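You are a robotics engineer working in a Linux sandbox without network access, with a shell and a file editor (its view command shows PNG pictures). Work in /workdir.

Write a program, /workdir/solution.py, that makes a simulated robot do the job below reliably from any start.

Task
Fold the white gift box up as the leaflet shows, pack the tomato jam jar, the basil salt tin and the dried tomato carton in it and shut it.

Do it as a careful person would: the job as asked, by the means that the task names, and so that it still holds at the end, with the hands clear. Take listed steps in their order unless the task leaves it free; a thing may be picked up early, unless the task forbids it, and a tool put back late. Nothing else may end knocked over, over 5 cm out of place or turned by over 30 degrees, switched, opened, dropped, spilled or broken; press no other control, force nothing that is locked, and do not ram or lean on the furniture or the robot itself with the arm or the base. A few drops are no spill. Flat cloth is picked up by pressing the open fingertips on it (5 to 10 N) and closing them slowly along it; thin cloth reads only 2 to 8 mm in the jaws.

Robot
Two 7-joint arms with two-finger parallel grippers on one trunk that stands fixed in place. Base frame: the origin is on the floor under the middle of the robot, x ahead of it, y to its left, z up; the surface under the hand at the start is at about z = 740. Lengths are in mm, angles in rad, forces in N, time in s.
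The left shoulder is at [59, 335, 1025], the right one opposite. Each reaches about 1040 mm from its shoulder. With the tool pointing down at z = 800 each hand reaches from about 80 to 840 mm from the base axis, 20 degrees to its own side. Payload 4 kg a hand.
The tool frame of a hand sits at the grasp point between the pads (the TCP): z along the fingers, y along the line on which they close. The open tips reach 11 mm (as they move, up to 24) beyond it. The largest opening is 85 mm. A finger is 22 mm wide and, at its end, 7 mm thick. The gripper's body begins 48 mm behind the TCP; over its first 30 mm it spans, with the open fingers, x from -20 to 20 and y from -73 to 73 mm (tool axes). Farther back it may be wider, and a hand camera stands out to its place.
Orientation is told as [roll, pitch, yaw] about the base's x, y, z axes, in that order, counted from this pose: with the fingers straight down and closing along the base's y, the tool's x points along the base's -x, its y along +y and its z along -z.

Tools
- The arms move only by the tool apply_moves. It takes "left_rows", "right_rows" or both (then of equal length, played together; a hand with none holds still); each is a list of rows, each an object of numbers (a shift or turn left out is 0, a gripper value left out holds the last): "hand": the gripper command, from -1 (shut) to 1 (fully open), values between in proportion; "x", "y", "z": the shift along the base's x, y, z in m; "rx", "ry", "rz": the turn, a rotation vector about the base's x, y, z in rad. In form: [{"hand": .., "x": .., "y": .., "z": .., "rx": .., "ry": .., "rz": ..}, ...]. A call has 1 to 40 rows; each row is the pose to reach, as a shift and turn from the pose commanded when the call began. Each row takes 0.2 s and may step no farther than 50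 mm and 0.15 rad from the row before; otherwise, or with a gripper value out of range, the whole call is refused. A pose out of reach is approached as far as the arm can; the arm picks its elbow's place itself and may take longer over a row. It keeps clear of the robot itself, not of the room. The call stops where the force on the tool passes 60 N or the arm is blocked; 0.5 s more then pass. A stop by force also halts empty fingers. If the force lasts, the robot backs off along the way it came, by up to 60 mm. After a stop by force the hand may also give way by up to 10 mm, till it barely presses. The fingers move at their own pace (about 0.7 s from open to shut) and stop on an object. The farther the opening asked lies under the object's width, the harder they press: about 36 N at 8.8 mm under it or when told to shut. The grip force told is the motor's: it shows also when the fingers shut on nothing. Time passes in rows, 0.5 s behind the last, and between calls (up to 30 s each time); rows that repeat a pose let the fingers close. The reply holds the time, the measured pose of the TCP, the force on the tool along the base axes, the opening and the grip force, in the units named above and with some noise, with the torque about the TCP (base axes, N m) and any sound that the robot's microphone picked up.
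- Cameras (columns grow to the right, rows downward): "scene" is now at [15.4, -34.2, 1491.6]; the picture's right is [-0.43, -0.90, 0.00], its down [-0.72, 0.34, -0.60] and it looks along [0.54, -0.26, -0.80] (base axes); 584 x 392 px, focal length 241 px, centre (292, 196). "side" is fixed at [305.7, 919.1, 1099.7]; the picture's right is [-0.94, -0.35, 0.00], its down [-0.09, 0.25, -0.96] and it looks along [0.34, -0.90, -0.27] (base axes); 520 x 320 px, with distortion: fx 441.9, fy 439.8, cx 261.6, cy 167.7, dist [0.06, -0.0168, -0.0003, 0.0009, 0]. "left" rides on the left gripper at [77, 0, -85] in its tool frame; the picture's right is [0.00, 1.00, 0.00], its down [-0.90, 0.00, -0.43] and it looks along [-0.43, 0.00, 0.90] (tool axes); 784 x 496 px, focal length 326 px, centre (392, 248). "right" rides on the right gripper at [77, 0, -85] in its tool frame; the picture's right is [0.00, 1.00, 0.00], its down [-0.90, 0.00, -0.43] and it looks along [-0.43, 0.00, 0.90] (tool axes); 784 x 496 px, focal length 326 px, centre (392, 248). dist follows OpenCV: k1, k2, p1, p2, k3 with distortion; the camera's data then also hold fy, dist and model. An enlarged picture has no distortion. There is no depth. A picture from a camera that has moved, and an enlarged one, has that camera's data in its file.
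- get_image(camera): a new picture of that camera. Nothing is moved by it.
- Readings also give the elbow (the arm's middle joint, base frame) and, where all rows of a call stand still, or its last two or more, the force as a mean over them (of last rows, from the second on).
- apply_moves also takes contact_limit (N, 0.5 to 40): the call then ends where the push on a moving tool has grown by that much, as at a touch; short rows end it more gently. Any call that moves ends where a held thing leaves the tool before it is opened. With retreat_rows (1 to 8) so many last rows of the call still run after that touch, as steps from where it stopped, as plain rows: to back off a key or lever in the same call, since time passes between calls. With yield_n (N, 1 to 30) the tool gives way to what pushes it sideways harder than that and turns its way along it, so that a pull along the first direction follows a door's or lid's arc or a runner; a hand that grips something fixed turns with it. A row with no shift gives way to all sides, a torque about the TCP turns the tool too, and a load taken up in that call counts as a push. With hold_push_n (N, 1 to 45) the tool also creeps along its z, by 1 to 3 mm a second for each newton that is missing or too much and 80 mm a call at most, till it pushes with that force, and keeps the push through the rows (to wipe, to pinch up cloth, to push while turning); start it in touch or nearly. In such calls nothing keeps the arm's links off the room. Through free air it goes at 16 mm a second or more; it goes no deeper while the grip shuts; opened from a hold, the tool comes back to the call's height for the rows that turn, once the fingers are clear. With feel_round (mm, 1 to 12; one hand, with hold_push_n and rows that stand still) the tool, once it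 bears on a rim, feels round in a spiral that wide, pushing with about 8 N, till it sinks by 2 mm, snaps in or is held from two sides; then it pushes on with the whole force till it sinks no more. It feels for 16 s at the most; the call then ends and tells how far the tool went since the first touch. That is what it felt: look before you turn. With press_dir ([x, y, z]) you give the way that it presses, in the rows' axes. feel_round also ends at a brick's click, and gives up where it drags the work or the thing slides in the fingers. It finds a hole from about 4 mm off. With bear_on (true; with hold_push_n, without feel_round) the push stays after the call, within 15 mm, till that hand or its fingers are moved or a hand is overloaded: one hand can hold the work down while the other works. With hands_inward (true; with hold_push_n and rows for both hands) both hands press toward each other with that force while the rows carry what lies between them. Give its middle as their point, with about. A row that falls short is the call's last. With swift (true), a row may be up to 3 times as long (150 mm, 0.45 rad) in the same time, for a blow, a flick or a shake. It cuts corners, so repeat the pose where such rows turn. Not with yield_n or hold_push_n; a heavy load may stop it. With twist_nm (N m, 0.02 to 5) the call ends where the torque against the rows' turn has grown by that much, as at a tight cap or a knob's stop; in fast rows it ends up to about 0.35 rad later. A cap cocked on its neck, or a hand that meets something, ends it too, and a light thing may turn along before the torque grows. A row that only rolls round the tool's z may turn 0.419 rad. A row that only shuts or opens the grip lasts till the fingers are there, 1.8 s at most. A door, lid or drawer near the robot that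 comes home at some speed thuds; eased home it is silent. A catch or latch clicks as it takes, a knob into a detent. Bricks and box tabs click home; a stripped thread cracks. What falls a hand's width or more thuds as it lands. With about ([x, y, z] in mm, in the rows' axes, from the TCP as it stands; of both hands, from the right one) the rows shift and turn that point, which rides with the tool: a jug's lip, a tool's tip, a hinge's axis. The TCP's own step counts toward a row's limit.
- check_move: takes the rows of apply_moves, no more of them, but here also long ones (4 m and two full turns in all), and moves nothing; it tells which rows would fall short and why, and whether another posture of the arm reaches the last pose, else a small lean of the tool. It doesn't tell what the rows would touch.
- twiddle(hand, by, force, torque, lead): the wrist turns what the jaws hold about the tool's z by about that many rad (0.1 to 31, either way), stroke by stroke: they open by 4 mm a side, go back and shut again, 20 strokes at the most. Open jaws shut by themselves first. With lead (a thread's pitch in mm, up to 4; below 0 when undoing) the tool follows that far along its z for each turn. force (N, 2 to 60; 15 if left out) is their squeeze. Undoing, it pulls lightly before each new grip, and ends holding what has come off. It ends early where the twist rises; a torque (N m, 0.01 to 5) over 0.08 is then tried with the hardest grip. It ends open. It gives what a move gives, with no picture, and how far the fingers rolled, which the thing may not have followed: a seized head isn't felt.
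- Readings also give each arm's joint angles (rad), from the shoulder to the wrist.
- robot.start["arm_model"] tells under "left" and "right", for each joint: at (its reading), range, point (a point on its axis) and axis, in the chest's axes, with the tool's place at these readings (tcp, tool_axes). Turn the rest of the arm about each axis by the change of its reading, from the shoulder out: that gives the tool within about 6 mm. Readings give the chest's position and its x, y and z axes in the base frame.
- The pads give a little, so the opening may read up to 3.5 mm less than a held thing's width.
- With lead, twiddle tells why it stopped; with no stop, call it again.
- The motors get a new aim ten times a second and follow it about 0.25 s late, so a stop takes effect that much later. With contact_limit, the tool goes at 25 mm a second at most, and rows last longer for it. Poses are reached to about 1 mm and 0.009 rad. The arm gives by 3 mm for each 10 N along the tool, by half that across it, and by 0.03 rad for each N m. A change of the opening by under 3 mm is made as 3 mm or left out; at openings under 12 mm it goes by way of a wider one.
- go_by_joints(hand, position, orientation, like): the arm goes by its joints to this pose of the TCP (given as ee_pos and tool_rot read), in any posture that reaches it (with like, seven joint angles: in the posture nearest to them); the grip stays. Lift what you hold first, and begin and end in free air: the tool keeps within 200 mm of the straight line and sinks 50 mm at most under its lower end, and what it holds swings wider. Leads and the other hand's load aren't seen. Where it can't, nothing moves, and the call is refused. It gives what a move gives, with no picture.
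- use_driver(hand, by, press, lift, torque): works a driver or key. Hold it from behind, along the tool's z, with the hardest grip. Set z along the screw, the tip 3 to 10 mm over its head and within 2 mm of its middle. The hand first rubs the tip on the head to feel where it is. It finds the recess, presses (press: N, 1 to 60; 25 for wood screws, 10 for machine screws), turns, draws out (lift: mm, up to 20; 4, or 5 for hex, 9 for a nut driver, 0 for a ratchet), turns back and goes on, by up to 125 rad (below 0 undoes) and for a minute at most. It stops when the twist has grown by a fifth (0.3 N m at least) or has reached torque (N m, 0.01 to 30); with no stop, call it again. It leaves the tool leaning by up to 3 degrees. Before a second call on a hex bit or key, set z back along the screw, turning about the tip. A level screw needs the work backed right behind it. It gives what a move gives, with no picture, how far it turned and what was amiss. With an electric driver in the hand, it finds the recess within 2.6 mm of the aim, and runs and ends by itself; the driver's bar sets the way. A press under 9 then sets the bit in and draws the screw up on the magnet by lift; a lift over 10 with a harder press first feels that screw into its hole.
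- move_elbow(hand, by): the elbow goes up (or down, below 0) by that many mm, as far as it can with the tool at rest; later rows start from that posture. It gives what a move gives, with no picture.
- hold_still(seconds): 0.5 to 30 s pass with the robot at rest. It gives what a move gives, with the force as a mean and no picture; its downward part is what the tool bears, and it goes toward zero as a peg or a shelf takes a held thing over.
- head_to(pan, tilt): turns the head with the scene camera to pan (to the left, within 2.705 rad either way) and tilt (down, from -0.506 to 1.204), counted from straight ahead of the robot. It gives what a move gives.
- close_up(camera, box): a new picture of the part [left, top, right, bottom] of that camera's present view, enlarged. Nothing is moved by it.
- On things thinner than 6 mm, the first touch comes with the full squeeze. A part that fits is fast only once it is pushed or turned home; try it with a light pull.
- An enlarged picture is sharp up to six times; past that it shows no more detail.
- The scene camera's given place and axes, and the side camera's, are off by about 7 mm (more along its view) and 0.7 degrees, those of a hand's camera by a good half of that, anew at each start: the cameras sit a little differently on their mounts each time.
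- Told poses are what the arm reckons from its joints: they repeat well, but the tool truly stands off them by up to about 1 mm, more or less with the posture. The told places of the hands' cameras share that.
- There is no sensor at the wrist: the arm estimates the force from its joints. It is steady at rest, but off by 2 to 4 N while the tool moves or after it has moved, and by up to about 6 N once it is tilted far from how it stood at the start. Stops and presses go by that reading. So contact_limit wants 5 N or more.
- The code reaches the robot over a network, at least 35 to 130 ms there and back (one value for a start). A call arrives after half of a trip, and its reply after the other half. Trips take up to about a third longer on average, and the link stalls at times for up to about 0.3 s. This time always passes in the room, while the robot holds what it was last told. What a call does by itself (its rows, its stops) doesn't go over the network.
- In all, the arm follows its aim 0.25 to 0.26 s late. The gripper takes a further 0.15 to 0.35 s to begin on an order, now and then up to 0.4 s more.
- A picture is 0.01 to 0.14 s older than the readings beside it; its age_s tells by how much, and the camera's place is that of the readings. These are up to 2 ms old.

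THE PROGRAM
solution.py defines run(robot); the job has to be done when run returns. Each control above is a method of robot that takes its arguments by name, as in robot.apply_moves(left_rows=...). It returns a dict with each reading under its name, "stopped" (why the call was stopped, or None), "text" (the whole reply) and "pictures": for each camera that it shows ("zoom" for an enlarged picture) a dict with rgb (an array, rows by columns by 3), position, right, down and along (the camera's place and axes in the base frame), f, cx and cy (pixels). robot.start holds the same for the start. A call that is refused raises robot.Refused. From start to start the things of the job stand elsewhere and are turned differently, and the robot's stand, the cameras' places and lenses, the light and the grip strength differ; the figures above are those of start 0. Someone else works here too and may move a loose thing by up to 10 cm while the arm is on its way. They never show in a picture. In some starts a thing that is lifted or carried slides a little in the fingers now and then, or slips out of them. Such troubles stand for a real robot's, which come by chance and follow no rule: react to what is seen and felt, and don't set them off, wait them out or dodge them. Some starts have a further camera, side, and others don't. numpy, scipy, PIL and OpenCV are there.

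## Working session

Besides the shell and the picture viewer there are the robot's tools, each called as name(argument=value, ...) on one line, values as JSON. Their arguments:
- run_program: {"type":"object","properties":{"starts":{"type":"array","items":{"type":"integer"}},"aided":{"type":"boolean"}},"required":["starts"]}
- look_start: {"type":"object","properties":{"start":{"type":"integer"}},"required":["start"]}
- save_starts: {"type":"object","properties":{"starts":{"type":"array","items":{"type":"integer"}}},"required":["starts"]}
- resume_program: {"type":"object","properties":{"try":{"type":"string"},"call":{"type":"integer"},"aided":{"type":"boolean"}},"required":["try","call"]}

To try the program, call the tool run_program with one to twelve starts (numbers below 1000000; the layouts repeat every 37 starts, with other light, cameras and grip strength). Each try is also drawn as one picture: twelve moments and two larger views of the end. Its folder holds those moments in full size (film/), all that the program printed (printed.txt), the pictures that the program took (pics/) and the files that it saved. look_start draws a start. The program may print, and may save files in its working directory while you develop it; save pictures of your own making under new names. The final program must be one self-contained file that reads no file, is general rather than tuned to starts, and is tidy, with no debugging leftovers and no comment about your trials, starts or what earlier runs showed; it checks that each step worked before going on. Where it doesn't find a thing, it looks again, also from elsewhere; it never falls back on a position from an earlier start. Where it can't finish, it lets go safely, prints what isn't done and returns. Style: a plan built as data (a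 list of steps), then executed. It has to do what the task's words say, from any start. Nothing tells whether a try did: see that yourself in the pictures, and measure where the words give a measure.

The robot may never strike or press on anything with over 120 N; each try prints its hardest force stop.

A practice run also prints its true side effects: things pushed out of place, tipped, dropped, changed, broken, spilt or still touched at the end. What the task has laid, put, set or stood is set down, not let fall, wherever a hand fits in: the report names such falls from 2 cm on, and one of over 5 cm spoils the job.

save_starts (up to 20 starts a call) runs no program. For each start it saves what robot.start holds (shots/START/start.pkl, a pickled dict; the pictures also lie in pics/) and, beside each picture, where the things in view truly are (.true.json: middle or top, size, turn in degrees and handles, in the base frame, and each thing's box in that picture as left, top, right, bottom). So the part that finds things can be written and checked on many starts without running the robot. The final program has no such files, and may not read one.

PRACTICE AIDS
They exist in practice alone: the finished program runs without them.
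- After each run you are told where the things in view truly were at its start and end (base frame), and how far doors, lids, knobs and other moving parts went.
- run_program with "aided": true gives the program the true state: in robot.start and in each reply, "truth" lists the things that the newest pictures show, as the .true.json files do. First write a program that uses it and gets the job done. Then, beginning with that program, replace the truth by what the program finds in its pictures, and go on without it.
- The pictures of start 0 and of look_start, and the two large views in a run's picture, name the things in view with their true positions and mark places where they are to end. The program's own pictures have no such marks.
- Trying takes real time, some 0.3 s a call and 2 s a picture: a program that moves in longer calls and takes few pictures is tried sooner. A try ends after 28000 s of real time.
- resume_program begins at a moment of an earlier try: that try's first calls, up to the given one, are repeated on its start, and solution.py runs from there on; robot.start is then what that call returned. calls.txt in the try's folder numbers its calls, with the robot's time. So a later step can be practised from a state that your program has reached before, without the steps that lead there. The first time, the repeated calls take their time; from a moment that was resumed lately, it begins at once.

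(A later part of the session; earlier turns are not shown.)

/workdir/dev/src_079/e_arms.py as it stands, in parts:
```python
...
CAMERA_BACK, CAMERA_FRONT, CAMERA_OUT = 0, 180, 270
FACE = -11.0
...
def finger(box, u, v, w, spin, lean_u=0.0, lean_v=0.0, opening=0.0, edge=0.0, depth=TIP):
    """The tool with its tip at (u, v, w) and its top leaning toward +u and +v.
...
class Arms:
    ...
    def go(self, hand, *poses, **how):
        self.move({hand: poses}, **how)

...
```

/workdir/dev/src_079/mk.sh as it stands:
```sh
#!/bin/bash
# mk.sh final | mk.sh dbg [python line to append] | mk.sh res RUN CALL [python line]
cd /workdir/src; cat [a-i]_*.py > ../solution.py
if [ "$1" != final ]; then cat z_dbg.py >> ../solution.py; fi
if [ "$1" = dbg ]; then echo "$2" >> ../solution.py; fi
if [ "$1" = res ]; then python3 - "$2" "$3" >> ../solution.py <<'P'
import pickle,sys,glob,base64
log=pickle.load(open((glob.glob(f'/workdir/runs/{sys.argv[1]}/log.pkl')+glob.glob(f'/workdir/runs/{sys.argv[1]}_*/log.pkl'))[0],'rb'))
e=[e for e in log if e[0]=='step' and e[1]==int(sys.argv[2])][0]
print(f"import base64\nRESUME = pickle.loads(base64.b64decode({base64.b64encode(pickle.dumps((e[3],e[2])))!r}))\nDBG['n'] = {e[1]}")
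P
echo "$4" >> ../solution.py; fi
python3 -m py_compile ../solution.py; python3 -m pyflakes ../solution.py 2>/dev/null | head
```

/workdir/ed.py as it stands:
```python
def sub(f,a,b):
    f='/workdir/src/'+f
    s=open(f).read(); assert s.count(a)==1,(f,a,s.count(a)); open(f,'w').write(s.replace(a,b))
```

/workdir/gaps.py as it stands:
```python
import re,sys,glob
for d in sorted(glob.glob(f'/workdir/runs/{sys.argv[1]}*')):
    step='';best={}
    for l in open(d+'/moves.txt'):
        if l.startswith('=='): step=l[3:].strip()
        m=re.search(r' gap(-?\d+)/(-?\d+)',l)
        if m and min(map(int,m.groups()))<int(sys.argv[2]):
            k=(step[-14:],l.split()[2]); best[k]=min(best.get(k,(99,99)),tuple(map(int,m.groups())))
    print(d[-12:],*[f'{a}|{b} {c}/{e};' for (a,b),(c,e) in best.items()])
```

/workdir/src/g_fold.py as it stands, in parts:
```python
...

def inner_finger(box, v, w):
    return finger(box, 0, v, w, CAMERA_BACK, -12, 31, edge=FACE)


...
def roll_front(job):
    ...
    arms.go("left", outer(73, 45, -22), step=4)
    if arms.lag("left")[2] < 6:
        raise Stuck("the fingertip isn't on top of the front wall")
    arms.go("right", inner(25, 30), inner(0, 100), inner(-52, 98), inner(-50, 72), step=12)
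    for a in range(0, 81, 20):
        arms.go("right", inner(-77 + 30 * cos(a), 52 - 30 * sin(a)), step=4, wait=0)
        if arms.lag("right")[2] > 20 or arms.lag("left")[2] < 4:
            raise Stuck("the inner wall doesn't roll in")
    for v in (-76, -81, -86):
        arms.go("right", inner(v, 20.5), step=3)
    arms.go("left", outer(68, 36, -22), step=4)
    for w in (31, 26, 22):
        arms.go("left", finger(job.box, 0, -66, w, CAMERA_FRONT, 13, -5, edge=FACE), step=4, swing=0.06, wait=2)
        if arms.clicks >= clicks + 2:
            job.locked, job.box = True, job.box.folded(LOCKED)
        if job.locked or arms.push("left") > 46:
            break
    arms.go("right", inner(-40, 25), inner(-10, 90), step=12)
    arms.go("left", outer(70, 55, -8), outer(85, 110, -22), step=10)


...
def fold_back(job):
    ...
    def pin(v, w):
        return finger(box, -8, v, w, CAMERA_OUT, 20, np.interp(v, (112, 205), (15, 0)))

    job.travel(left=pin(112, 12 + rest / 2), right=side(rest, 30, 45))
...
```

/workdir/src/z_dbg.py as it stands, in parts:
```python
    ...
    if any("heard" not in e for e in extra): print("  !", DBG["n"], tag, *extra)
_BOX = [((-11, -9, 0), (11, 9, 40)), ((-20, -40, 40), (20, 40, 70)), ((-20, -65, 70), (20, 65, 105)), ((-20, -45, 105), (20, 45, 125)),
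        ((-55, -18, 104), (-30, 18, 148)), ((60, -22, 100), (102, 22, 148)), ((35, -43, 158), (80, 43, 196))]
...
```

```bash
cd /workdir; python3 gaps.py 083 14 | cut -c1-700; for d in runs/083*; do echo $d; grep -E "side x|wing x|wall in x|inner wall x" $d/steps.txt | cut -c1-90; done; for d in runs/083*; do awk '/== roll the front/,/== fold in the left back/' $d/moves.txt | grep -E "roll_front:93[5-9]|click" | cut -c1-200; echo; done
```

```text
s/083_start1  the left side|bend_over:845 13/15;  the left side|bend_over:846 13/72; the right side|bend_over:845 10/14; the right side|bend_over:846 10/71; left front ear|fold_ear:885 11/26; left front ear|fold_ear:886 12/47; ight front ear|fold_ear:885 11/26; ight front ear|fold_ear:886 11/48;  front wall in|roll_front:934 2/7;  front wall in|roll_front:935 -2/7;  front wall in|roll_front:937 -5/3;  front wall in|roll_front:942 -1/46;  left back ear|fold_ear:885 12/26;  left back ear|fold_ear:886 13/47; right back ear|fold_ear:885 12/26; right back ear|fold_ear:886 12/49;  the back wall|fold_back:1008 4/7;  the back wall|fold_back:1009 4/79; the right wing|bend_over:845 12/15; the right wi
/083_start27  the left side|bend_over:845 12/14;  the left side|bend_over:846 12/73; the right side|bend_over:845 11/15; the right side|bend_over:846 11/71; left front ear|fold_ear:885 10/26; left front ear|fold_ear:886 11/47; ight front ear|fold_ear:885 11/26; ight front ear|fold_ear:886 12/47;  front wall in|roll_front:934 3/5;  front wall in|roll_front:935 -2/5;  front wall in|roll_front:937 -6/1;  front wall in|roll_front:942 -1/45;  left back ear|fold_ear:885 11/26;  left back ear|fold_ear:886 11/47; right back ear|fold_ear:885 11/26; right back ear|fold_ear:886 12/46;  the back wall|fold_back:1008 5/6;  the back wall|fold_back:1009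 5/78; the right wing|bend_over:845 12/14; the right wi
s/083_start3  the left side|bend_over:845 12/14;  the left side|bend_over:846 11/72; the right side|bend_over:845 11/14; the right side|bend_over:846 11/71; left front ear|fold_ear:885 11/27; left front ear|fold_ear:886 12/48; ight front ear|fold_ear:885 12/26; ight front ear|fold_ear:886 13/47;  front wall in|roll_front:934 2/10;  front wall in|roll_front:935 0/8;  front wall in|roll_front:937 -3/5;  front wall in|roll_front:942 -1/45;  left back ear|fold_ear:885 11/26;  left back ear|fold_ear:886 11/47; right back ear|fold_ear:885 12/25; right back ear|fold_ear:886 12/49;  the back wall|fold_back:1008 6/5;  the back wall|fold_back:1009 6/79;  the left wing|bend_over:845 11/12;  the left wi
/083_start31  the left side|bend_over:845 12/14;  the left side|bend_over:846 12/73; the right side|bend_over:845 10/13; the right side|bend_over:846 10/71; left front ear|fold_ear:885 10/25; left front ear|fold_ear:886 11/47; ight front ear|fold_ear:885 11/28; ight front ear|fold_ear:886 12/47;  front wall in|roll_front:934 3/11;  front wall in|roll_front:935 1/5;  front wall in|roll_front:937 -6/1;  front wall in|roll_front:942 -2/45;  left back ear|fold_ear:885 11/28;  left back ear|fold_ear:886 11/47; right back ear|fold_ear:885 12/25; right back ear|fold_ear:886 11/47;  the back wall|fold_back:1008 5/7;  the back wall|fold_back:1009 5/82;  the left wing|bend_over:845 12/13;  the left wi
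/083_start35  the left side|bend_over:845 13/15;  the left side|bend_over:846 12/73; the right side|bend_over:845 10/14; the right side|bend_over:846 10/71; left front ear|fold_ear:885 11/26; left front ear|fold_ear:886 11/48; ight front ear|fold_ear:885 11/26; ight front ear|fold_ear:886 12/48;  front wall in|roll_front:934 4/5;  front wall in|roll_front:935 -3/4;  front wall in|roll_front:937 -6/0;  front wall in|roll_front:942 -1/45;  left back ear|fold_ear:885 11/26;  left back ear|fold_ear:886 12/47; right back ear|fold_ear:885 11/26; right back ear|fold_ear:886 11/47;  the back wall|fold_back:1008 4/7;  the back wall|fold_back:1009 4/80; the right wing|bend_over:845 12/14; the right wi
83_start6018  the left side|bend_over:845 12/15;  the left side|bend_over:846 12/73; the right side|bend_over:845 11/16; the right side|bend_over:846 11/71; left front ear|fold_ear:885 11/27; left front ear|fold_ear:886 12/47; ight front ear|fold_ear:885 11/25; ight front ear|fold_ear:886 12/48;  front wall in|roll_front:934 1/6;  front wall in|roll_front:935 -1/6;  front wall in|roll_front:937 -5/1;  front wall in|roll_front:942 -1/46;  left back ear|fold_ear:885 11/26;  left back ear|fold_ear:886 11/48; right back ear|fold_ear:885 12/27; right back ear|fold_ear:886 12/48;  the back wall|fold_back:1008 4/7;  the back wall|fold_back:1009 4/79;  the left wing|bend_over:845 13/15; the right wi
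runs/083_start1
63 t=116 d up the left side x1  look 489,170,86.4 LS=84 LFE=-37 LBE=-37 err -0.1,0.3,0.4 a
89 t=156  up the right side x1  look 491,170,86.4 RS=83 RFE=-36 RBE=-36 err 0.5,0.8,0.4 ag
115 t=240 ase the inner wall x1  look 488,172,85.9 IW=35 err -0.1,-0.0,-0.1 IW:35!29 ag495
139 t=300  the front wall in x1  look 490,174,85.4 FW=90 err -1.0,0.3,0.4 ag436/466
211 t=463 ease the left wing x1  look 564,171,89.9 LW=94 err -0.9,0.4,-0.1 ag387/414
238 t=503 ase the right wing x1  look 565,171,89.8 RW=95 err -0.3,-0.1,-0.2 ag387/432
runs/083_start27
57 t=99 d up the left side x1  look 486,168,90.8 LS=84 LFE=-37 LBE=-37 err -0.7,0.3,-0.2 a
83 t=136  up the right side x1  look 488,168,91.0 RS=83 RFE=-36 RBE=-35 err -0.6,1.0,0.0 a
109 t=217 ase the inner wall x1  look 485,171,90.8 IW=36 err -0.2,0.6,-0.2 ag483/570
133 t=275  the front wall in x1  look 487,177,87.3 FW=90 err -0.8,0.3,0.3 ag428/464
206 t=432 ease the left wing x1  look 566,172,89.7 LW=95 err -1.2,1.5,-0.3 ag351/414
233 t=470 ase the right wing x1  look 566,172,89.7 RW=96 err -0.5,1.4,-0.3 ag353/430
runs/083_start3
56 t=103 d up the left side x1  look 485,170,90.8 LS=83 LFE=-37 LBE=-36 err 0.7,-0.1,-0.2 
82 t=142  up the right side x1  look 486,168,90.8 RS=83 RFE=-35 RBE=-35 err 0.9,-0.1,-0.2 
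108 t=230 ase the inner wall x1  look 484,170,90.6 IW=38 err 0.5,-0.5,-0.4 ag445/578
132 t=292  the front wall in x1  look 486,171,90.7 FW=90 err -0.8,0.5,-0.3 WT:84!89 IW:95!
209 t=463 ease the left wing x1  look 616,172,89.1 LW=95 err -0.5,0.2,0.1 ag395/418
236 t=502 ase the right wing x1  look 616,172,89.1 RW=97 err -0.9,-0.0,0.1 ag367/434
runs/083_start31
76 t=136 d up the left side x1  look 495,174,85.5 LS=83 LFE=-37 LBE=-36 err -0.4,-0.1,-0.5
102 t=174  up the right side x1  look 497,173,85.6 RS=82 RFE=-35 RBE=-35 err -0.4,-0.8,-0.
128 t=255 ase the inner wall x1  look 493,176,85.1 IW=36 err -0.1,-0.4,0.1 ag529/581
152 t=314  the front wall in x1  look 495,182,81.5 FW=90 err -1.2,-0.7,-0.5 ag445/472
220 t=464 ease the left wing x1  look 566,170,89.6 LW=94 err -0.9,-0.2,-0.4 ag397/422
247 t=502 ase the right wing x1  look 566,170,89.6 RW=95 err -0.7,-0.3,-0.4 ag403/442
runs/083_start35
58 t=101 d up the left side x1  look 508,175,91.4 LS=83 LFE=-36 LBE=-36 err -0.5,-1.0,-0.6
84 t=139  up the right side x1  look 511,175,91.6 RS=83 RFE=-34 RBE=-35 err -1.1,0.1,-0.4 
110 t=218 ase the inner wall x1  look 509,177,91.5 IW=35 err -0.3,-0.8,-0.5 ag506/574
134 t=275  the front wall in x1  look 512,185,87.5 FW=90 err -0.9,-0.5,-0.5 ag445/474
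202 t=426 ease the left wing x1  look 565,170,89.4 LW=95 err -1.3,0.2,-0.6 ag375/422
229 t=465 ase the right wing x1  look 565,170,89.3 RW=96 err -1.1,-0.3,-0.7 ag381/441
runs/083_start6018
62 t=114 d up the left side x1  look 498,169,95.2 LS=84 LFE=-36 LBE=-37 err 0.5,0.6,0.2 ag
88 t=152  up the right side x1  look 499,168,95.3 RS=82 RFE=-34 RBE=-35 err 1.5,0.4,0.3 ag
114 t=232 ase the inner wall x1  look 497,170,95.3 IW=36 err 1.0,0.7,0.3 ag503/575
138 t=291  the front wall in x1  look 501,175,93.3 FW=90 err 0.3,0.5,0.3 ag443/465
210 t=448 ease the left wing x1  look 567,171,89.9 LW=95 err -0.1,0.6,-0.1 ag381/410
237 t=488 ase the right wing x1  look 567,171,89.8 RW=96 err -0.1,0.5,-0.2 ag385/431
132 t=280.2 roll_front:935 L[-0.7,-85.6,51.0] e20.5 f[2,-6,27] R[-0.2,-71.2,12.0] e5.9 f[-1,6,0] gap-2/7 elb-72 box495,173,85,0 FW=90 WT=71 IW=109
133 t=282.7 roll_front:937 L[-0.5,-85.4,51.0] e22.3 f[0,-2,30] R[-0.2,-71.1,11.1] e6.4 f[-1,5,1] gap-5/3 elb-72 box495,173,85,0 WT=82 IW=99 LS=89 RS=89 heard: click, click

126 t=257.3 roll_front:935 L[0.5,-84.5,52.4] e21.4 f[4,-6,29] R[1.4,-72.1,10.6] e6.0 f[-1,7,-1] gap-2/5 elb-67 box493,177,88,0 WT=70 IW=110 LS=88
127 t=259.7 roll_front:937 L[0.5,-84.0,51.0] e22.0 f[5,-1,33] R[1.1,-72.3,10.2] e6.1 f[-1,7,-1] gap-6/1 elb-67 box493,177,88,0 WT=83 IW=97 heard: click, click

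125 t=271.9 roll_front:935 L[0.3,-83.9,52.5] e21.4 f[1,-3,31] R[2.2,-67.9,11.9] e9.1 f[0,9,2] gap0/8 elb-66 box488,171,91,8 WT=74 IW=107 BW=-2
126 t=274.3 roll_front:937 L[0.4,-84.6,51.4] e22.5 f[1,-2,34] R[1.8,-68.7,12.6] e8.2 f[0,8,2] gap-3/5 elb-66 box488,171,91,9 WT=84 IW=97 LS=89 RS=89 heard: click, click

145 t=293.9 roll_front:935 L[2.1,-84.2,52.2] e21.3 f[5,-5,31] R[2.0,-71.6,11.8] e5.9 f[1,4,-1] gap1/5 elb-85 box502,183,82,0 FW=90 WT=71 IW=109 RS=88
146 t=296.2 roll_front:937 L[1.8,-83.9,51.2] e22.2 f[4,-3,32] R[1.5,-71.4,11.5] e6.0 f[0,4,-1] gap-6/1 elb-85 box502,183,82,0 WT=82 IW=98 LS=89 heard: click, click

127 t=257.1 roll_front:935 L[1.3,-85.0,52.2] e21.5 f[5,-4,30] R[0.4,-72.8,11.6] e4.7 f[1,4,-3] gap-3/4 elb-83 box518,185,88,0 WT=70 IW=110
128 t=259.4 roll_front:937 L[1.3,-84.3,51.5] e22.6 f[5,-3,34] R[-0.2,-72.7,11.5] e4.8 f[1,4,-4] gap-6/0 elb-83 box518,185,88,0 WT=82 IW=98 heard: click, click

131 t=272.3 roll_front:935 L[0.4,-83.5,52.7] e21.5 f[1,0,35] R[-0.1,-70.9,10.1] e7.1 f[1,8,0] gap-1/6 elb-78 box503,174,94,0 WT=69 IW=111
132 t=274.7 roll_front:937 L[0.2,-83.5,51.7] e22.5 f[2,0,36] R[-0.2,-70.9,10.2] e7.0 f[1,8,0] gap-5/1 elb-78 box503,174,94,0 WT=82 IW=98 heard: click, click
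```

```bash
cd /workdir; for s in 35 31; do awk '/== roll the front/,/== fold in the left back/' runs/083_start$s/moves.txt | cut -c1-200 | sed -n 2,19p; echo; done; ls runs/083_start35/pics | head -3; ls runs/083_start*/pics/*side* 2>/dev/null | head; grep -n "13[0-3] " runs/083_start6018/calls.txt | head
```

```text
112 t=229.9 roll_front:918 L[-0.2,-205.5,12.5] e0.8 f[3,-1,1] R[-0.0,34.1,19.8] e0.7 f[-1,1,-1] gap99/99 elb-50 box509,178,92,0
113 t=231.5 press:583 L[-0.3,-205.4,12.7] e1.0 f[3,-2,1] R[0.0,33.5,8.0] e11.7 f[-5,4,14] gap99/99 elb-37 box510,178,92,0
114 t=232.7 press:589 L[-0.4,-205.2,12.8] e1.3 f[2,-1,1] R[0.2,33.4,7.9] e18.5 f[-9,6,26] gap99/99 elb-35 box510,178,92,0
115 t=236.5 roll_front:921 L[-0.1,-145.5,24.7] e10.3 f[0,-14,3] R[0.7,33.3,7.9] e18.5 f[-8,6,25] gap99/99 elb-35 box510,179,92,0 FW=14 WT=15 IW=71
116 t=240.1 roll_front:924 L[0.1,-90.7,56.2] e11.6 f[2,-4,16] R[1.1,33.5,7.9] e18.5 f[-8,6,25] gap99/99 elb-35 box510,179,92,0 FW=82 IW=66
117 t=241.3 roll_front:925 L[0.1,-85.3,56.0] e15.3 f[5,-1,22] R[1.1,33.5,7.9] e18.5 f[-7,6,24] gap99/99 elb-35 box510,179,92,0 FW=88 WT=13 IW=60 LFE=89 RFE=89
118 t=245.7 roll_front:928 L[0.1,-85.7,55.8] e15.2 f[5,-2,22] R[-0.1,-40.0,67.6] e1.4 f[-1,3,2] gap26/28 elb-101 box510,179,92,0 IW=67
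119 t=247.5 roll_front:930 L[0.0,-85.2,55.4] e14.7 f[5,-1,22] R[-0.1,-37.1,47.4] e1.2 f[-2,2,2] gap26/29 elb-89 box510,179,92,0 WT=16 IW=88
120 t=248.6 roll_front:930 L[-0.0,-84.6,55.4] e14.6 f[6,1,22] R[-0.1,-39.1,38.9] e2.9 f[-1,3,2] gap29/30 elb-84 box510,179,92,0 IW=100
121 t=249.8 roll_front:930 L[0.1,-84.0,55.3] e14.5 f[6,2,22] R[-0.3,-42.1,31.4] e5.0 f[-3,8,8] gap31/31 elb-80 box510,179,92,0 IW=110
122 t=251.0 roll_front:930 L[0.2,-86.5,55.2] e14.7 f[4,-2,20] R[1.0,-47.3,27.9] e9.2 f[-5,13,12] gap24/30 elb-79 box513,182,90,0 WT=19 IW=111 RS=84
123 t=252.2 roll_front:930 L[0.6,-88.9,55.2] e15.4 f[4,-5,18] R[2.1,-52.6,23.7] e12.1 f[-7,18,12] gap17/29 elb-80 box516,184,89,0 WT=27 LS=84
124 t=253.3 roll_front:934 L[1.1,-89.2,54.9] e15.3 f[4,-5,18] R[2.7,-57.7,19.6] e10.2 f[-5,15,8] gap15/24 elb-80 box518,186,88,0 WT=37 RS=86
125 t=254.5 roll_front:934 L[1.3,-87.9,53.9] e14.0 f[5,-3,18] R[2.2,-63.0,15.4] e8.6 f[-2,13,5] gap10/17 elb-82 box518,186,88,0 WT=47 LS=87
126 t=255.7 roll_front:934 L[1.3,-85.2,52.9] e12.3 f[6,0,18] R[0.6,-72.8,12.0] e4.4 f[1,4,-3] gap4/5 elb-84 box518,185,88,0 FW=90 WT=64 IW=115 LS=88 RS=88
127 t=257.1 roll_front:935 L[1.3,-85.0,52.2] e21.5 f[5,-4,30] R[0.4,-72.8,11.6] e4.7 f[1,4,-3] gap-3/4 elb-83 box518,185,88,0 WT=70 IW=110
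128 t=259.4 roll_front:937 L[1.3,-84.3,51.5] e22.6 f[5,-3,34] R[-0.2,-72.7,11.5] e4.8 f[1,4,-4] gap-6/0 elb-83 box518,185,88,0 WT=82 IW=98 heard: click, click
129 t=262.2 roll_front:942 L[1.3,-84.3,51.2] e22.2 f[5,-3,34] R[-0.5,-0.7,85.1] e1.0 f[0,1,-1] gap-1/45 elb-100 box518,185,88,0 WT=85 IW=94

130 t=267.0 roll_front:918 L[-0.1,-204.6,11.3] e1.6 f[1,1,1] R[0.3,34.6,19.9] e0.7 f[0,-1,0] gap99/99 elb-59 box493,176,85,0
131 t=268.6 press:583 L[-0.3,-204.8,12.2] e1.3 f[1,1,1] R[1.1,33.9,8.2] e11.9 f[-6,2,19] gap99/99 elb-51 box494,177,85,0
132 t=269.7 press:589 L[-0.4,-204.7,12.3] e1.4 f[1,1,1] R[1.2,33.9,8.2] e17.6 f[-9,5,27] gap99/99 elb-50 box494,177,85,0
133 t=273.5 roll_front:921 L[0.3,-145.8,24.7] e10.5 f[2,-14,4] R[1.6,33.6,8.1] e17.5 f[-8,5,27] gap99/99 elb-50 box494,177,85,0 FW=14 WT=17 IW=68
134 t=277.1 roll_front:924 L[0.3,-90.3,56.1] e11.5 f[3,-4,18] R[1.9,33.8,8.1] e17.5 f[-7,4,26] gap99/99 elb-50 box494,178,85,0 FW=83 IW=63
135 t=278.2 roll_front:925 L[0.2,-85.1,55.7] e15.0 f[2,-1,23] R[1.9,33.8,8.1] e17.5 f[-7,4,26] gap99/99 elb-50 box494,178,85,0 FW=88 WT=15 IW=57 LFE=89 RFE=89
136 t=282.6 roll_front:928 L[0.2,-85.5,55.5] e14.8 f[2,-2,23] R[-0.6,-40.2,67.8] e1.7 f[0,0,3] gap26/28 elb-102 box494,178,85,0 WT=17 IW=65
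137 t=284.4 roll_front:930 L[0.3,-84.9,55.1] e14.4 f[2,-1,22] R[-0.6,-38.3,47.0] e1.2 f[0,-1,2] gap26/27 elb-91 box494,178,85,0 WT=20 IW=87
138 t=285.6 roll_front:930 L[0.1,-84.2,55.1] e14.3 f[2,1,22] R[-0.1,-39.5,38.2] e2.1 f[-2,-1,4] gap28/29 elb-87 box494,178,85,0 IW=97
139 t=286.7 roll_front:930 L[0.2,-83.9,55.1] e14.3 f[2,1,22] R[0.0,-41.4,33.2] e6.9 f[-3,4,10] gap31/30 elb-84 box494,178,85,0 IW=104
140 t=287.9 roll_front:930 L[0.7,-85.9,55.1] e14.6 f[4,-3,21] R[1.4,-45.6,29.5] e11.6 f[-7,12,14] gap24/30 elb-83 box497,180,84,0 WT=22 IW=107
141 t=289.1 roll_front:930 L[1.6,-87.5,55.0] e14.9 f[5,-5,20] R[2.9,-50.4,25.7] e15.1 f[-8,17,17] gap16/29 elb-83 box499,182,83,0 WT=28 IW=109 RS=84
142 t=290.2 roll_front:934 L[2.0,-88.2,54.5] e14.7 f[5,-6,19] R[3.5,-55.5,21.5] e13.3 f[-5,14,13] gap14/25 elb-83 box501,183,82,0 WT=36 LS=85
143 t=291.4 roll_front:934 L[2.0,-87.0,54.1] e14.0 f[5,-4,19] R[3.3,-60.1,17.4] e11.9 f[-4,13,8] gap9/19 elb-84 box501,183,82,0 WT=46 IW=111 RS=86
144 t=292.5 roll_front:934 L[2.2,-86.1,53.4] e13.1 f[5,-2,18] R[2.8,-66.6,13.9] e10.0 f[-2,10,3] gap3/11 elb-85 box502,183,82,0 WT=57 IW=113 LS=87
145 t=293.9 roll_front:935 L[2.1,-84.2,52.2] e21.3 f[5,-5,31] R[2.0,-71.6,11.8] e5.9 f[1,4,-1] gap1/5 elb-85 box502,183,82,0 FW=90 WT=71 IW=109 RS=88
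146 t=296.2 roll_front:937 L[1.8,-83.9,51.2] e22.2 f[4,-3,32] R[1.5,-71.4,11.5] e6.0 f[0,4,-1] gap-6/1 elb-85 box502,183,82,0 WT=82 IW=98 LS=89 heard: click, click
147 t=299.8 roll_front:942 L[1.8,-83.8,50.9] e21.9 f[4,-3,32] R[0.4,-1.0,84.4] e0.7 f[1,-2,-1] gap-2/45 elb-101 box502,183,82,0 WT=85 IW=94

000_left.json
000_left.png
000_right.json
runs/083_start1/pics/000_side.json
runs/083_start1/pics/000_side.png
runs/083_start27/pics/000_side.json
runs/083_start27/pics/000_side.png
runs/083_start3/pics/000_side.json
runs/083_start3/pics/000_side.png
runs/083_start31/pics/000_side.json
runs/083_start31/pics/000_side.png
runs/083_start35/pics/000_side.json
runs/083_start35/pics/000_side.png
130:130 270.9 s apply_moves
131:131 272.3 s apply_moves
132:132 274.7 s apply_moves
133:133 277.6 s apply_moves
```

```bash
cd /workdir; PYTHONPATH=/workdir python3 - <<'E'
import os; os.chdir('src')
from ed import sub
sub('g_fold.py', """def inner_finger(box, v, w):
    return finger(box, 0, v, w, CAMERA_BACK, -12, 31, edge=FACE)""", """def inner_finger(box, v, w, lean=28):
    return finger(box, 0, v, w, CAMERA_BACK, -8, lean, edge=FACE)""")
sub('g_fold.py', """    for v in (-76, -81, -86):
        arms.go("right", inner(v, 20.5), step=3)
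""", """    for v, lean in ((-76, 28), (-81, 30), (-85, 32)):
        arms.go("right", inner(v, 20, lean), step=3)
""")
sub('g_fold.py', "CAMERA_FRONT, 13, -5, edge=FACE)", "CAMERA_FRONT, 14, -5, edge=FACE)")
sub('g_fold.py', """        return finger(box, -8, v, w, CAMERA_OUT, 20, np.interp(v, (112, 205), (15, 0)))
""", """        near_crease = np.interp(v, (112, 205), (1, 0))
        return finger(box, -8 * near_crease, v, w, CAMERA_OUT, 20, 15 * near_crease)
""")
sub('z_dbg.py', "((-20, -40, 40), (20, 40, 70))", "((-14, -40, 40), (14, 40, 70))")
E
cd src; ./mk.sh dbg 'OVERRIDE=False; UNTIL="fold the back wall"'
```

```text
(no output)
```

run_program(starts=[31,35,1,27], aided=true)

```text
start 31: the program ran to its end; ended at 419 s after 193 calls; force stops 0; side effects: none; picture: runs/084_start31/film.png
truly, at the start (base frame, mm): white gift box middle [624.0, 78.0, 741.0], turned -10.0 degrees; tomato jam jar middle [673.0, -232.0, 759.0], turned -149.0 degrees; white gift box inside top [624.0, 80.0, 743.0], turned -10.0 degrees; basil salt tin middle [625.0, -142.0, 753.0], turned -178.0 degrees; dried tomato carton middle [767.0, -127.0, 753.0], turned 169.0 degrees; white gift box left back ear middle [533.0, 201.0, 741.0], turned to 0.0 degrees (shut 90.0, open 0.0); white gift box left side middle [515.0, 97.0, 741.0], turned to 0.0 degrees (shut 90.0, open 0.0); white gift box left lid wing middle [561.0, 302.0, 741.0], turned to 0.0 degrees (shut 90.0, open 0.0); white gift box back wall middle [642.0, 182.0, 741.0], turned to -0.0 degrees (shut 90.0, open 0.0); white gift box lid middle [659.0, 281.0, 741.0], turned to 0.0 degrees (shut 90.0, open 0.0); white gift box inner wall middle [596.0, -80.0, 741.0], turned to 0.0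 degrees (shut 90.0, open 0.0); white gift box left front ear middle [496.0, -9.0, 741.0], turned to -0.0 degrees (shut 90.0, open 0.0); white gift box wall top middle [601.0, -53.0, 741.0], turned to -0.0 degrees (shut 90.0, open 0.0); white gift box front wall middle [605.0, -26.0, 741.0], turned to -0.0 degrees (shut 90.0, open 0.0); white gift box right back ear middle [750.0, 163.0, 741.0], turned to 0.0 degrees (shut 90.0, open 0.0); white gift box lid flap middle [675.0, 376.0, 741.0], turned to 0.0 degrees (shut 90.0, open 0.0)
truly, at the end (base frame, mm): white gift box middle [568.0, 170.0, 741.0], turned 90.0 degrees; tomato jam jar middle [673.0, -232.0, 759.0], turned -149.0 degrees; white gift box inside top [566.0, 170.0, 743.0], turned 90.0 degrees; basil salt tin middle [625.0, -142.0, 753.0], turned -178.0 degrees; dried tomato carton middle [767.0, -127.0, 753.0], turned 169.0 degrees; white gift box left back ear middle [489.0, 111.0, 766.0], turned to 89.3 degrees (shut 90.0, open 0.0); white gift box right back ear middle [489.0, 231.0, 766.0], turned to 88.9 degrees (shut 90.0, open 0.0); white gift box left side middle [567.0, 83.0, 766.0], turned to 89.6 degrees (shut 90.0, open 0.0); white gift box right side middle [568.0, 257.0, 766.0], turned to 88.9 degrees (shut 90.0, open 0.0); white gift box back wall middle [463.0, 171.0, 749.0], turned to 19.1 degrees (shut 90.0, open 0.0); white gift box right lid wing middle [366.0, 272.0, 782.0], turned to 0.1 degrees (shut 90.0, open 0.0); white gift box left lid wing middle [364.0, 71.0, 782.0], turned to 0.1 degrees (shut 90.0, open 0.0); white gift box left front ear middle [646.0, 112.0, 766.0], turned to 89.6 degrees (shut 90.0, open 0.0); white gift box wall top middle [646.0, 170.0, 790.0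], turned to 82.3 degrees (shut 90.0, open 0.0); white gift box right front ear middle [646.0, 227.0, 766.0], turned to 89.6 degrees (shut 90.0, open 0.0); white gift box inner wall middle [642.0, 170.0, 767.0], turned to 96.8 degrees (shut 90.0, open 0.0)
truly, parts that move: white gift box left back ear turns from 90 (shut) to 0 (open) degrees: 0 at the start, -72.5 to 172 on the way, 89.3 at the end; white gift box left side turns from 90 (shut) to 0 (open) degrees: 0 at the start, 0 to 159.9 on the way, 89.6 at the end; white gift box left lid wing turns from 90 (shut) to 0 (open) degrees: 0 at the start, 0 to 0.1 on the way, 0.1 at the end; white gift box back wall turns from 90 (shut) to 0 (open) degrees: -0 at the start, -1.3 to 89 on the way, 19.1 at the end; white gift box lid turns from 90 (shut) to 0 (open) degrees: 0 at the start, -0.8 to 1.6 on the way, -0.8 at the end; white gift box inner wall turns from 90 (shut) to 0 (open) degrees: 0 at the start, 0 to 120.3 on the way, 96.8 at the end; white gift box left front ear turns from 90 (shut) to 0 (open) degrees: -0 at the start, -72.5 to 167.8 on the way, 89.6 at the end; white gift box wall top turns from 90 (shut) to 0 (open) degrees: -0 at the start, -0 to 84.2 on the way, 82.3 at the end
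The box is folded, packed and shut.

start 35: the program ran to its end; ended at 399 s after 186 calls; force stops 0; side effects: none; picture: runs/084_start35/film.png
truly, at the start (base frame, mm): white gift box middle [516.0, -141.0, 741.0], turned 55.0 degrees; tomato jam jar middle [775.0, -231.0, 759.0], turned 58.0 degrees; white gift box inside top [514.0, -140.0, 743.0], turned 55.0 degrees; basil salt tin middle [827.0, -312.0, 753.0], turned 84.0 degrees; dried tomato carton middle [589.0, -380.0, 753.0], turned -81.0 degrees; white gift box right lid wing middle [401.0, 61.0, 741.0], turned to 0.0 degrees (shut 90.0, open 0.0); white gift box lid middle [346.0, -23.0, 741.0], turned to 0.0 degrees (shut 90.0, open 0.0); white gift box lid flap middle [267.0, 31.0, 741.0], turned to 0.0 degrees (shut 90.0, open 0.0); white gift box right back ear middle [492.0, 10.0, 741.0], turned to 0.0 degrees (shut 90.0, open 0.0); white gift box back wall middle [429.0, -80.0, 741.0], turned to -0.0 degrees (shut 90.0, open 0.0); white gift box left lid wing middle [286.0, -104.0, 741.0], turned to 0.0 degrees (shut 90.0, open 0.0); white gift box left back ear middle [366.0, -172.0, 741.0], turned to 0.0 degrees (shut 90.0, open 0.0); white gift box left front ear middle [541.0, -293.0, 741.0], turned to -0.0 degrees (shut 90.0, open 0.0); white gift box right side middle [579.0, -49.0, 741.0], turned to 0.0 degrees (shut 90.0, open 0.0); white gift box left side middle [453.0, -232.0, 741.0], turned to 0.0 degrees (shut 90.0, open 0.0); white gift box front wall middle [603.0, -201.0, 741.0], turned to -0.0 degrees (shut 90.0, open 0.0)
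truly, at the end (base frame, mm): white gift box middle [568.0, 171.0, 741.0], turned 90.0 degrees; tomato jam jar middle [775.0, -231.0, 759.0], turned 58.0 degrees; white gift box inside top [566.0, 171.0, 743.0], turned 90.0 degrees; basil salt tin middle [827.0, -312.0, 753.0], turned 84.0 degrees; dried tomato carton middle [589.0, -380.0, 753.0], turned -81.0 degrees; white gift box right back ear middle [489.0, 231.0, 766.0], turned to 89.4 degrees (shut 90.0, open 0.0); white gift box left back ear middle [489.0, 112.0, 765.0], turned to 89.3 degrees (shut 90.0, open 0.0); white gift box left side middle [568.0, 84.0, 766.0], turned to 90.5 degrees (shut 90.0, open 0.0); white gift box right side middle [568.0, 258.0, 766.0], turned to 88.9 degrees (shut 90.0, open 0.0); white gift box back wall middle [463.0, 171.0, 749.0], turned to 18.9 degrees (shut 90.0, open 0.0); white gift box right front ear middle [646.0, 228.0, 766.0], turned to 89.6 degrees (shut 90.0, open 0.0); white gift box wall top middle [646.0, 170.0, 790.0], turned to 83.1 degrees (shut 90.0, open 0.0); white gift box left front ear middle [646.0, 113.0, 765.0], turned to 89.6 degrees (shut 90.0, open 0.0); white gift box left lid wing middle [365.0, 71.0, 782.0], turned to 0.1 degrees (shut 90.0, open 0.0); white gift box right lid wing middle [365.0, 272.0, 782.0], turned to 0.1 degrees (shut 90.0, open 0.0); white gift box inner wall middle [642.0, 170.0, 767.0], turned to 96.0 degrees (shut 90.0, open 0.0)
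truly, parts that move: white gift box right lid wing turns from 90 (shut) to 0 (open) degrees: 0 at the start, 0 to 0.1 on the way, 0.1 at the end; white gift box lid turns from 90 (shut) to 0 (open) degrees: 0 at the start, -0.8 to 3.2 on the way, -0.8 at the end; white gift box lid flap turns from 90 (shut) to 0 (open) degrees: 0 at the start, 0 to 0 on the way, 0 at the end; white gift box right back ear turns from 90 (shut) to 0 (open) degrees: 0 at the start, -76.7 to 172 on the way, 89.4 at the end; white gift box back wall turns from 90 (shut) to 0 (open) degrees: -0 at the start, -1.3 to 87.4 on the way, 18.9 at the end; white gift box left lid wing turns from 90 (shut) to 0 (open) degrees: 0 at the start, 0 to 0.1 on the way, 0.1 at the end; white gift box left back ear turns from 90 (shut) to 0 (open) degrees: 0 at the start, -72.4 to 172 on the way, 89.3 at the end; white gift box left front ear turns from 90 (shut) to 0 (open) degrees: -0 at the start, -72.4 to 166.4 on the way, 89.6 at the end
The box is folded, packed and shut.

start 1: the program ran to its end; ended at 410 s after 179 calls; force stops 0; side effects: none; picture: runs/084_start1/film.png
truly, at the start (base frame, mm): white gift box middle [601.0, 156.0, 741.0], turned 54.0 degrees; tomato jam jar middle [643.0, -249.0, 759.0], turned -57.0 degrees; white gift box inside top [599.0, 157.0, 743.0], turned 54.0 degrees; basil salt tin middle [623.0, -103.0, 753.0], turned -84.0 degrees; dried tomato carton middle [753.0, -199.0, 753.0], turned -139.0 degrees; white gift box back wall middle [516.0, 219.0, 741.0], turned to -0.0 degrees (shut 90.0, open 0.0); white gift box left back ear middle [451.0, 129.0, 741.0], turned to 0.0 degrees (shut 90.0, open 0.0); white gift box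 left side middle [535.0, 67.0, 741.0], turned to 0.0 degrees (shut 90.0, open 0.0); white gift box lid middle [435.0, 278.0, 741.0], turned to 0.0 degrees (shut 90.0, open 0.0); white gift box left lid wing middle [373.0, 199.0, 741.0], turned to 0.0 degrees (shut 90.0, open 0.0); white gift box right back ear middle [582.0, 307.0, 741.0], turned to 0.0 degrees (shut 90.0, open 0.0); white gift box right side middle [667.0, 245.0, 741.0], turned to 0.0 degrees (shut 90.0, open 0.0); white gift box front wall middle [686.0, 93.0, 741.0], turned to -0.0 degrees (shut 90.0, open 0.0); white gift box left front ear middle [622.0, 3.0, 741.0], turned to -0.0 degrees (shut 90.0, open 0.0); white gift box right lid wing middle [492.0, 361.0, 741.0], turned to 0.0 degrees (shut 90.0, open 0.0); white gift box wall top middle [708.0, 77.0, 741.0], turned to -0.0 degrees (shut 90.0, open 0.0)
truly, at the end (base frame, mm): white gift box middle [566.0, 171.0, 741.0], turned 90.0 degrees; tomato jam jar middle [643.0, -249.0, 759.0], turned -57.0 degrees; white gift box inside top [565.0, 171.0, 743.0], turned 90.0 degrees; basil salt tin middle [623.0, -103.0, 753.0], turned -84.0 degrees; dried tomato carton middle [753.0, -199.0, 753.0], turned -139.0 degrees; white gift box right back ear middle [489.0, 232.0, 766.0], turned to 89.5 degrees (shut 90.0, open 0.0); white gift box left back ear middle [487.0, 112.0, 766.0], turned to 89.4 degrees (shut 90.0, open 0.0); white gift box left side middle [566.0, 85.0, 766.0], turned to 89.6 degrees (shut 90.0, open 0.0); white gift box right side middle [567.0, 258.0, 766.0], turned to 89.0 degrees (shut 90.0, open 0.0); white gift box back wall middle [462.0, 172.0, 749.0], turned to 19.0 degrees (shut 90.0, open 0.0); white gift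 box left front ear middle [644.0, 113.0, 766.0], turned to 89.6 degrees (shut 90.0, open 0.0); white gift box wall top middle [645.0, 171.0, 790.0], turned to 83.3 degrees (shut 90.0, open 0.0); white gift box right front ear middle [645.0, 228.0, 766.0], turned to 89.6 degrees (shut 90.0, open 0.0); white gift box right lid wing middle [365.0, 274.0, 782.0], turned to 0.1 degrees (shut 90.0, open 0.0); white gift box left lid wing middle [363.0, 73.0, 782.0], turned to 0.2 degrees (shut 90.0, open 0.0); white gift box inner wall middle [641.0, 171.0, 767.0], turned to 95.8 degrees (shut 90.0, open 0.0)
truly, parts that move: white gift box back wall turns from 90 (shut) to 0 (open) degrees: -0 at the start, -1.2 to 87 on the way, 19 at the end; white gift box left back ear turns from 90 (shut) to 0 (open) degrees: 0 at the start, -72.9 to 172 on the way, 89.4 at the end; white gift box left side turns from 90 (shut) to 0 (open) degrees: 0 at the start, 0 to 160 on the way, 89.6 at the end; white gift box lid turns from 90 (shut) to 0 (open) degrees: 0 at the start, -0.8 to 2.9 on the way, -0.8 at the end; white gift box left lid wing turns from 90 (shut) to 0 (open) degrees: 0 at the start, 0 to 0.2 on the way, 0.2 at the end; white gift box right back ear turns from 90 (shut) to 0 (open) degrees: 0 at the start, -77 to 172 on the way, 89.5 at the end; white gift box right side turns from 90 (shut) to 0 (open) degrees: 0 at the start, 0 to 160.9 on the way, 89 at the end; white gift box front wall turns from 90 (shut) to 0 (open) degrees: -0 at the start, -0 to 90.5 on the way, 89.4 at the end
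The box is folded, packed and shut.

start 27: the program ran to its end; ended at 385 s after 179 calls; force stops 0; side effects: none; picture: runs/084_start27/film.png
truly, at the start (base frame, mm): white gift box middle [508.0, -12.0, 741.0], turned 110.0 degrees; tomato jam jar middle [535.0, -196.0, 759.0], turned -5.0 degrees; white gift box inside top [507.0, -13.0, 743.0], turned 110.0 degrees; basil salt tin middle [754.0, -128.0, 753.0], turned -138.0 degrees; dried tomato carton middle [862.0, -209.0, 753.0], turned 145.0 degrees; white gift box right side middle [470.0, 92.0, 741.0], turned to 0.0 degrees (shut 90.0, open 0.0); white gift box right back ear middle [371.0, 55.0, 741.0], turned to 0.0 degrees (shut 90.0, open 0.0); white gift box right front ear middle [571.0, 128.0, 741.0], turned to -0.0 degrees (shut 90.0, open 0.0); white gift box back wall middle [409.0, -49.0, 741.0], turned to -0.0 degrees (shut 90.0, open 0.0); white gift box front wall middle [607.0, 24.0, 741.0], turned to -0.0 degrees (shut 90.0, open 0.0); white gift box left back ear middle [447.0, -152.0, 741.0], turned to 0.0 degrees (shut 90.0, open 0.0); white gift box wall top middle [633.0, 33.0, 741.0], turned to -0.0 degrees (shut 90.0, open 0.0); white gift box right lid wing middle [277.0, 10.0, 741.0], turned to 0.0 degrees (shut 90.0, open 0.0); white gift box left lid wing middle [346.0, -179.0, 741.0], turned to 0.0 degrees (shut 90.0, open 0.0); white gift box inner wall middle [658.0, 43.0, 741.0], turned to 0.0 degrees (shut 90.0, open 0.0); white gift box lid middle [314.0, -83.0, 741.0], turned to 0.0 degrees (shut 90.0, open 0.0)
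truly, at the end (base frame, mm): white gift box middle [567.0, 171.0, 741.0], turned 90.0 degrees; tomato jam jar middle [535.0, -196.0, 759.0], turned -5.0 degrees; white gift box inside top [565.0, 171.0, 743.0], turned 90.0 degrees; basil salt tin middle [754.0, -128.0, 753.0], turned -138.0 degrees; dried tomato carton middle [862.0, -209.0, 753.0], turned 145.0 degrees; white gift box right back ear middle [489.0, 232.0, 766.0], turned to 88.8 degrees (shut 90.0, open 0.0); white gift box left back ear middle [488.0, 112.0, 765.0], turned to 88.6 degrees (shut 90.0, open 0.0); white gift box left side middle [567.0, 85.0, 766.0], turned to 90.0 degrees (shut 90.0, open 0.0); white gift box right side middle [567.0, 258.0, 766.0], turned to 89.0 degrees (shut 90.0, open 0.0); white gift box back wall middle [463.0, 172.0, 749.0], turned to 19.1 degrees (shut 90.0, open 0.0); white gift box left front ear middle [645.0, 114.0, 766.0], turned to 89.6 degrees (shut 90.0, open 0.0); white gift box right lid wing middle [365.0, 273.0, 782.0], turned to 0.2 degrees (shut 90.0, open 0.0); white gift box wall top middle [645.0, 171.0, 790.0], turned to 83.8 degrees (shut 90.0, open 0.0); white gift box left lid wing middle [364.0, 72.0, 782.0], turned to 0.1 degrees (shut 90.0, open 0.0); white gift box right front ear middle [646.0, 229.0, 766.0], turned to 89.6 degrees (shut 90.0, open 0.0); white gift box inner wall middle [642.0, 171.0, 767.0], turned to 95.3 degrees (shut 90.0, open 0.0)
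truly, parts that move: white gift box right side turns from 90 (shut) to 0 (open) degrees: 0 at the start, 0 to 161 on the way, 89 at the end; white gift box right back ear turns from 90 (shut) to 0 (open) degrees: 0 at the start, -77.5 to 172 on the way, 88.8 at the end; white gift box right front ear turns from 90 (shut) to 0 (open) degrees: -0 at the start, -77.5 to 165.9 on the way, 89.6 at the end; white gift box back wall turns from 90 (shut) to 0 (open) degrees: -0 at the start, -0.9 to 89.2 on the way, 19.1 at the end; white gift box front wall turns from 90 (shut) to 0 (open) degrees: -0 at the start, -0 to 90.5 on the way, 89.4 at the end; white gift box left back ear turns from 90 (shut) to 0 (open) degrees: 0 at the start, -74 to 172 on the way, 88.6 at the end; white gift box wall top turns from 90 (shut) to 0 (open) degrees: -0 at the start, -0 to 85.4 on the way, 83.8 at the end; white gift box right lid wing turns from 90 (shut) to 0 (open) degrees: 0 at the start, 0 to 0.2 on the way, 0.2 at the end
The box is folded, packed and shut.
```

```bash
cd /workdir; python3 gaps.py 084 10 | cut -c1-500; for d in runs/084*; do grep -E "wall in x|inner wall x|back wall x" $d/steps.txt | cut -c1-70;  awk '/== roll the front/,/== fold in the left back/' $d/moves.txt | grep -E "roll_front:93[4-9]|click" | cut -c1-200; echo; done
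```

```text
s/084_start1  front wall in|roll_front:935 -1/12;  front wall in|roll_front:937 -6/5;  front wall in|roll_front:942 1/42;
/084_start27  front wall in|roll_front:935 -1/12;  front wall in|roll_front:937 -6/5;  front wall in|roll_front:942 2/43;
/084_start31  front wall in|roll_front:934 9/14;  front wall in|roll_front:935 0/13;  front wall in|roll_front:937 -4/5;  front wall in|roll_front:942 1/41;
/084_start35  front wall in|roll_front:935 -2/11;  front wall in|roll_front:937 -7/3;  front wall in|roll_front:942 2/42;
114 t=237 ase the inner wall x1  look 488,172,86.8 IW=36 err 0.5,0.9,-
138 t=298  the front wall in x1  look 490,178,83.8 FW=90 err -0.6,-0.3
179 t=409 fold the back wall x1  look 566,172,89.5 BW=18 LID=-0 err -0
128 t=273.8 roll_front:934 L[1.0,-87.5,53.9] e13.8 f[1,-4,18] R[2.0,-57.1,17.1] e9.6 f[-3,10,4] gap18/26 elb-88 box495,178,84,0 WT=40 LS=86 RS=86
129 t=275.0 roll_front:934 L[1.2,-86.9,53.4] e13.2 f[1,-3,18] R[2.0,-62.8,13.2] e8.8 f[-1,8,2] gap13/21 elb-81 box495,178,84,0 WT=50
130 t=276.3 roll_front:934 L[1.1,-85.4,52.1] e11.5 f[0,-1,15] R[0.9,-71.5,11.7] e4.7 f[0,4,0] gap10/13 elb-74 box495,178,84,0 WT=64 IW=116 LS=88 RS=88
131 t=277.8 roll_front:935 L[1.0,-84.8,51.5] e20.7 f[1,-5,28] R[0.7,-71.4,11.7] e4.8 f[0,4,-1] gap-1/12 elb-74 box495,178,84,0 FW=90 WT=70 IW=110
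132 t=280.2 roll_front:937 L[1.0,-84.6,50.9] e22.0 f[4,-4,32] R[0.4,-71.4,11.6] e4.8 f[-1,4,-1] gap-6/5 elb-74 box495,177,84,0 WT=83 IW=98 heard: click, click

109 t=217 ase the inner wall x1  look 484,170,90.5 IW=37 err 0.3,0.3,-
133 t=274  the front wall in x1  look 485,176,86.8 FW=90 err -1.6,0.4,
179 t=384 fold the back wall x1  look 566,172,89.5 BW=20 LID=-2 err -1
123 t=252.1 roll_front:934 L[1.2,-88.1,54.4] e14.4 f[1,-3,20] R[3.0,-57.1,18.5] e10.3 f[-4,15,10] gap17/26 elb-82 box492,178,87,0 WT=38 RS=86
124 t=253.2 roll_front:934 L[1.0,-86.9,53.8] e13.5 f[2,-1,20] R[2.7,-62.3,14.4] e9.3 f[-3,11,4] gap14/21 elb-75 box492,178,87,0 WT=49 LS=87
125 t=254.4 roll_front:934 L[1.2,-85.0,52.4] e11.8 f[1,1,19] R[1.8,-72.1,11.1] e4.9 f[-1,5,0] gap10/12 elb-65 box492,178,87,0 WT=64 IW=115 LFE=90 RS=88
126 t=255.8 roll_front:935 L[1.1,-84.4,52.1] e21.2 f[3,-2,31] R[1.4,-72.0,11.1] e4.9 f[-1,5,-1] gap-1/12 elb-65 box492,178,87,0 WT=70 IW=110 LS=88
127 t=258.1 roll_front:937 L[0.9,-84.3,51.0] e22.1 f[5,0,34] R[0.8,-71.8,10.9] e5.0 f[-2,5,-1] gap-6/5 elb-65 box492,178,87,0 WT=84 IW=97 heard: click, click

128 t=253 ase the inner wall x1  look 494,176,85.2 IW=33 err -0.1,-0.6
152 t=311  the front wall in x1  look 497,182,83.2 FW=90 err -1.1,-0.1
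193 t=419 fold the back wall x1  look 567,170,89.5 BW=20 LID=-2 err -1
142 t=288.1 roll_front:934 L[0.9,-86.9,54.4] e14.0 f[4,-2,20] R[0.9,-57.6,16.4] e8.7 f[-3,10,5] gap17/25 elb-94 box500,182,83,0 WT=40 IW=117
143 t=289.5 roll_front:934 L[1.1,-85.8,53.4] e12.9 f[4,0,20] R[0.6,-66.1,12.0] e5.8 f[0,4,0] gap13/17 elb-88 box501,182,83,1 WT=52 IW=120 LS=88 LFE=90 RS=88 RFE=90
144 t=290.6 roll_front:934 L[0.9,-85.3,52.6] e12.0 f[4,1,19] R[0.5,-70.6,10.7] e5.9 f[1,3,-2] gap9/14 elb-82 box501,182,83,1 FW=91 WT=59
145 t=292.0 roll_front:935 L[0.8,-84.3,52.1] e21.2 f[4,-2,29] R[0.4,-70.7,10.3] e6.0 f[1,3,-2] gap-0/13 elb-82 box501,182,83,0 WT=68 IW=112
146 t=294.3 roll_front:937 L[0.7,-84.2,51.3] e22.3 f[5,-2,31] R[0.2,-70.7,10.5] e5.9 f[1,3,-2] gap-4/5 elb-82 box501,182,83,0 WT=82 IW=99 heard: click, click

117 t=230 ase the inner wall x1  look 491,172,90.2 IW=34 err -1.0,0.0,
141 t=289  the front wall in x1  look 496,178,87.1 FW=90 err -1.3,-0.8
186 t=399 fold the back wall x1  look 567,171,89.7 BW=20 LID=-2 err -1
131 t=266.3 roll_front:934 L[1.2,-87.7,55.1] e14.9 f[4,-3,20] R[1.9,-58.2,15.7] e8.1 f[-2,11,3] gap19/25 elb-85 box500,179,88,0 WT=38 IW=116 LS=86 RS=86
132 t=267.5 roll_front:934 L[1.2,-87.1,54.4] e14.1 f[4,-1,20] R[1.9,-64.6,11.7] e7.3 f[0,9,-1] gap14/20 elb-77 box500,179,87,0 WT=48
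133 t=268.7 roll_front:934 L[1.1,-85.9,53.5] e13.0 f[5,0,20] R[0.7,-71.9,11.3] e4.4 f[2,4,-3] gap11/13 elb-71 box500,179,87,0 WT=58 IW=119 LS=88 RS=88
134 t=270.1 roll_front:935 L[1.1,-84.8,52.4] e21.6 f[6,-3,32] R[0.6,-72.9,11.8] e3.4 f[1,4,-3] gap-2/11 elb-70 box500,179,87,0 WT=70 IW=110
135 t=272.4 roll_front:937 L[0.9,-84.8,51.3] e22.6 f[6,-2,36] R[0.3,-73.0,12.1] e3.1 f[1,4,-3] gap-7/3 elb-70 box500,179,87,0 WT=83 IW=97 heard: click, click
```

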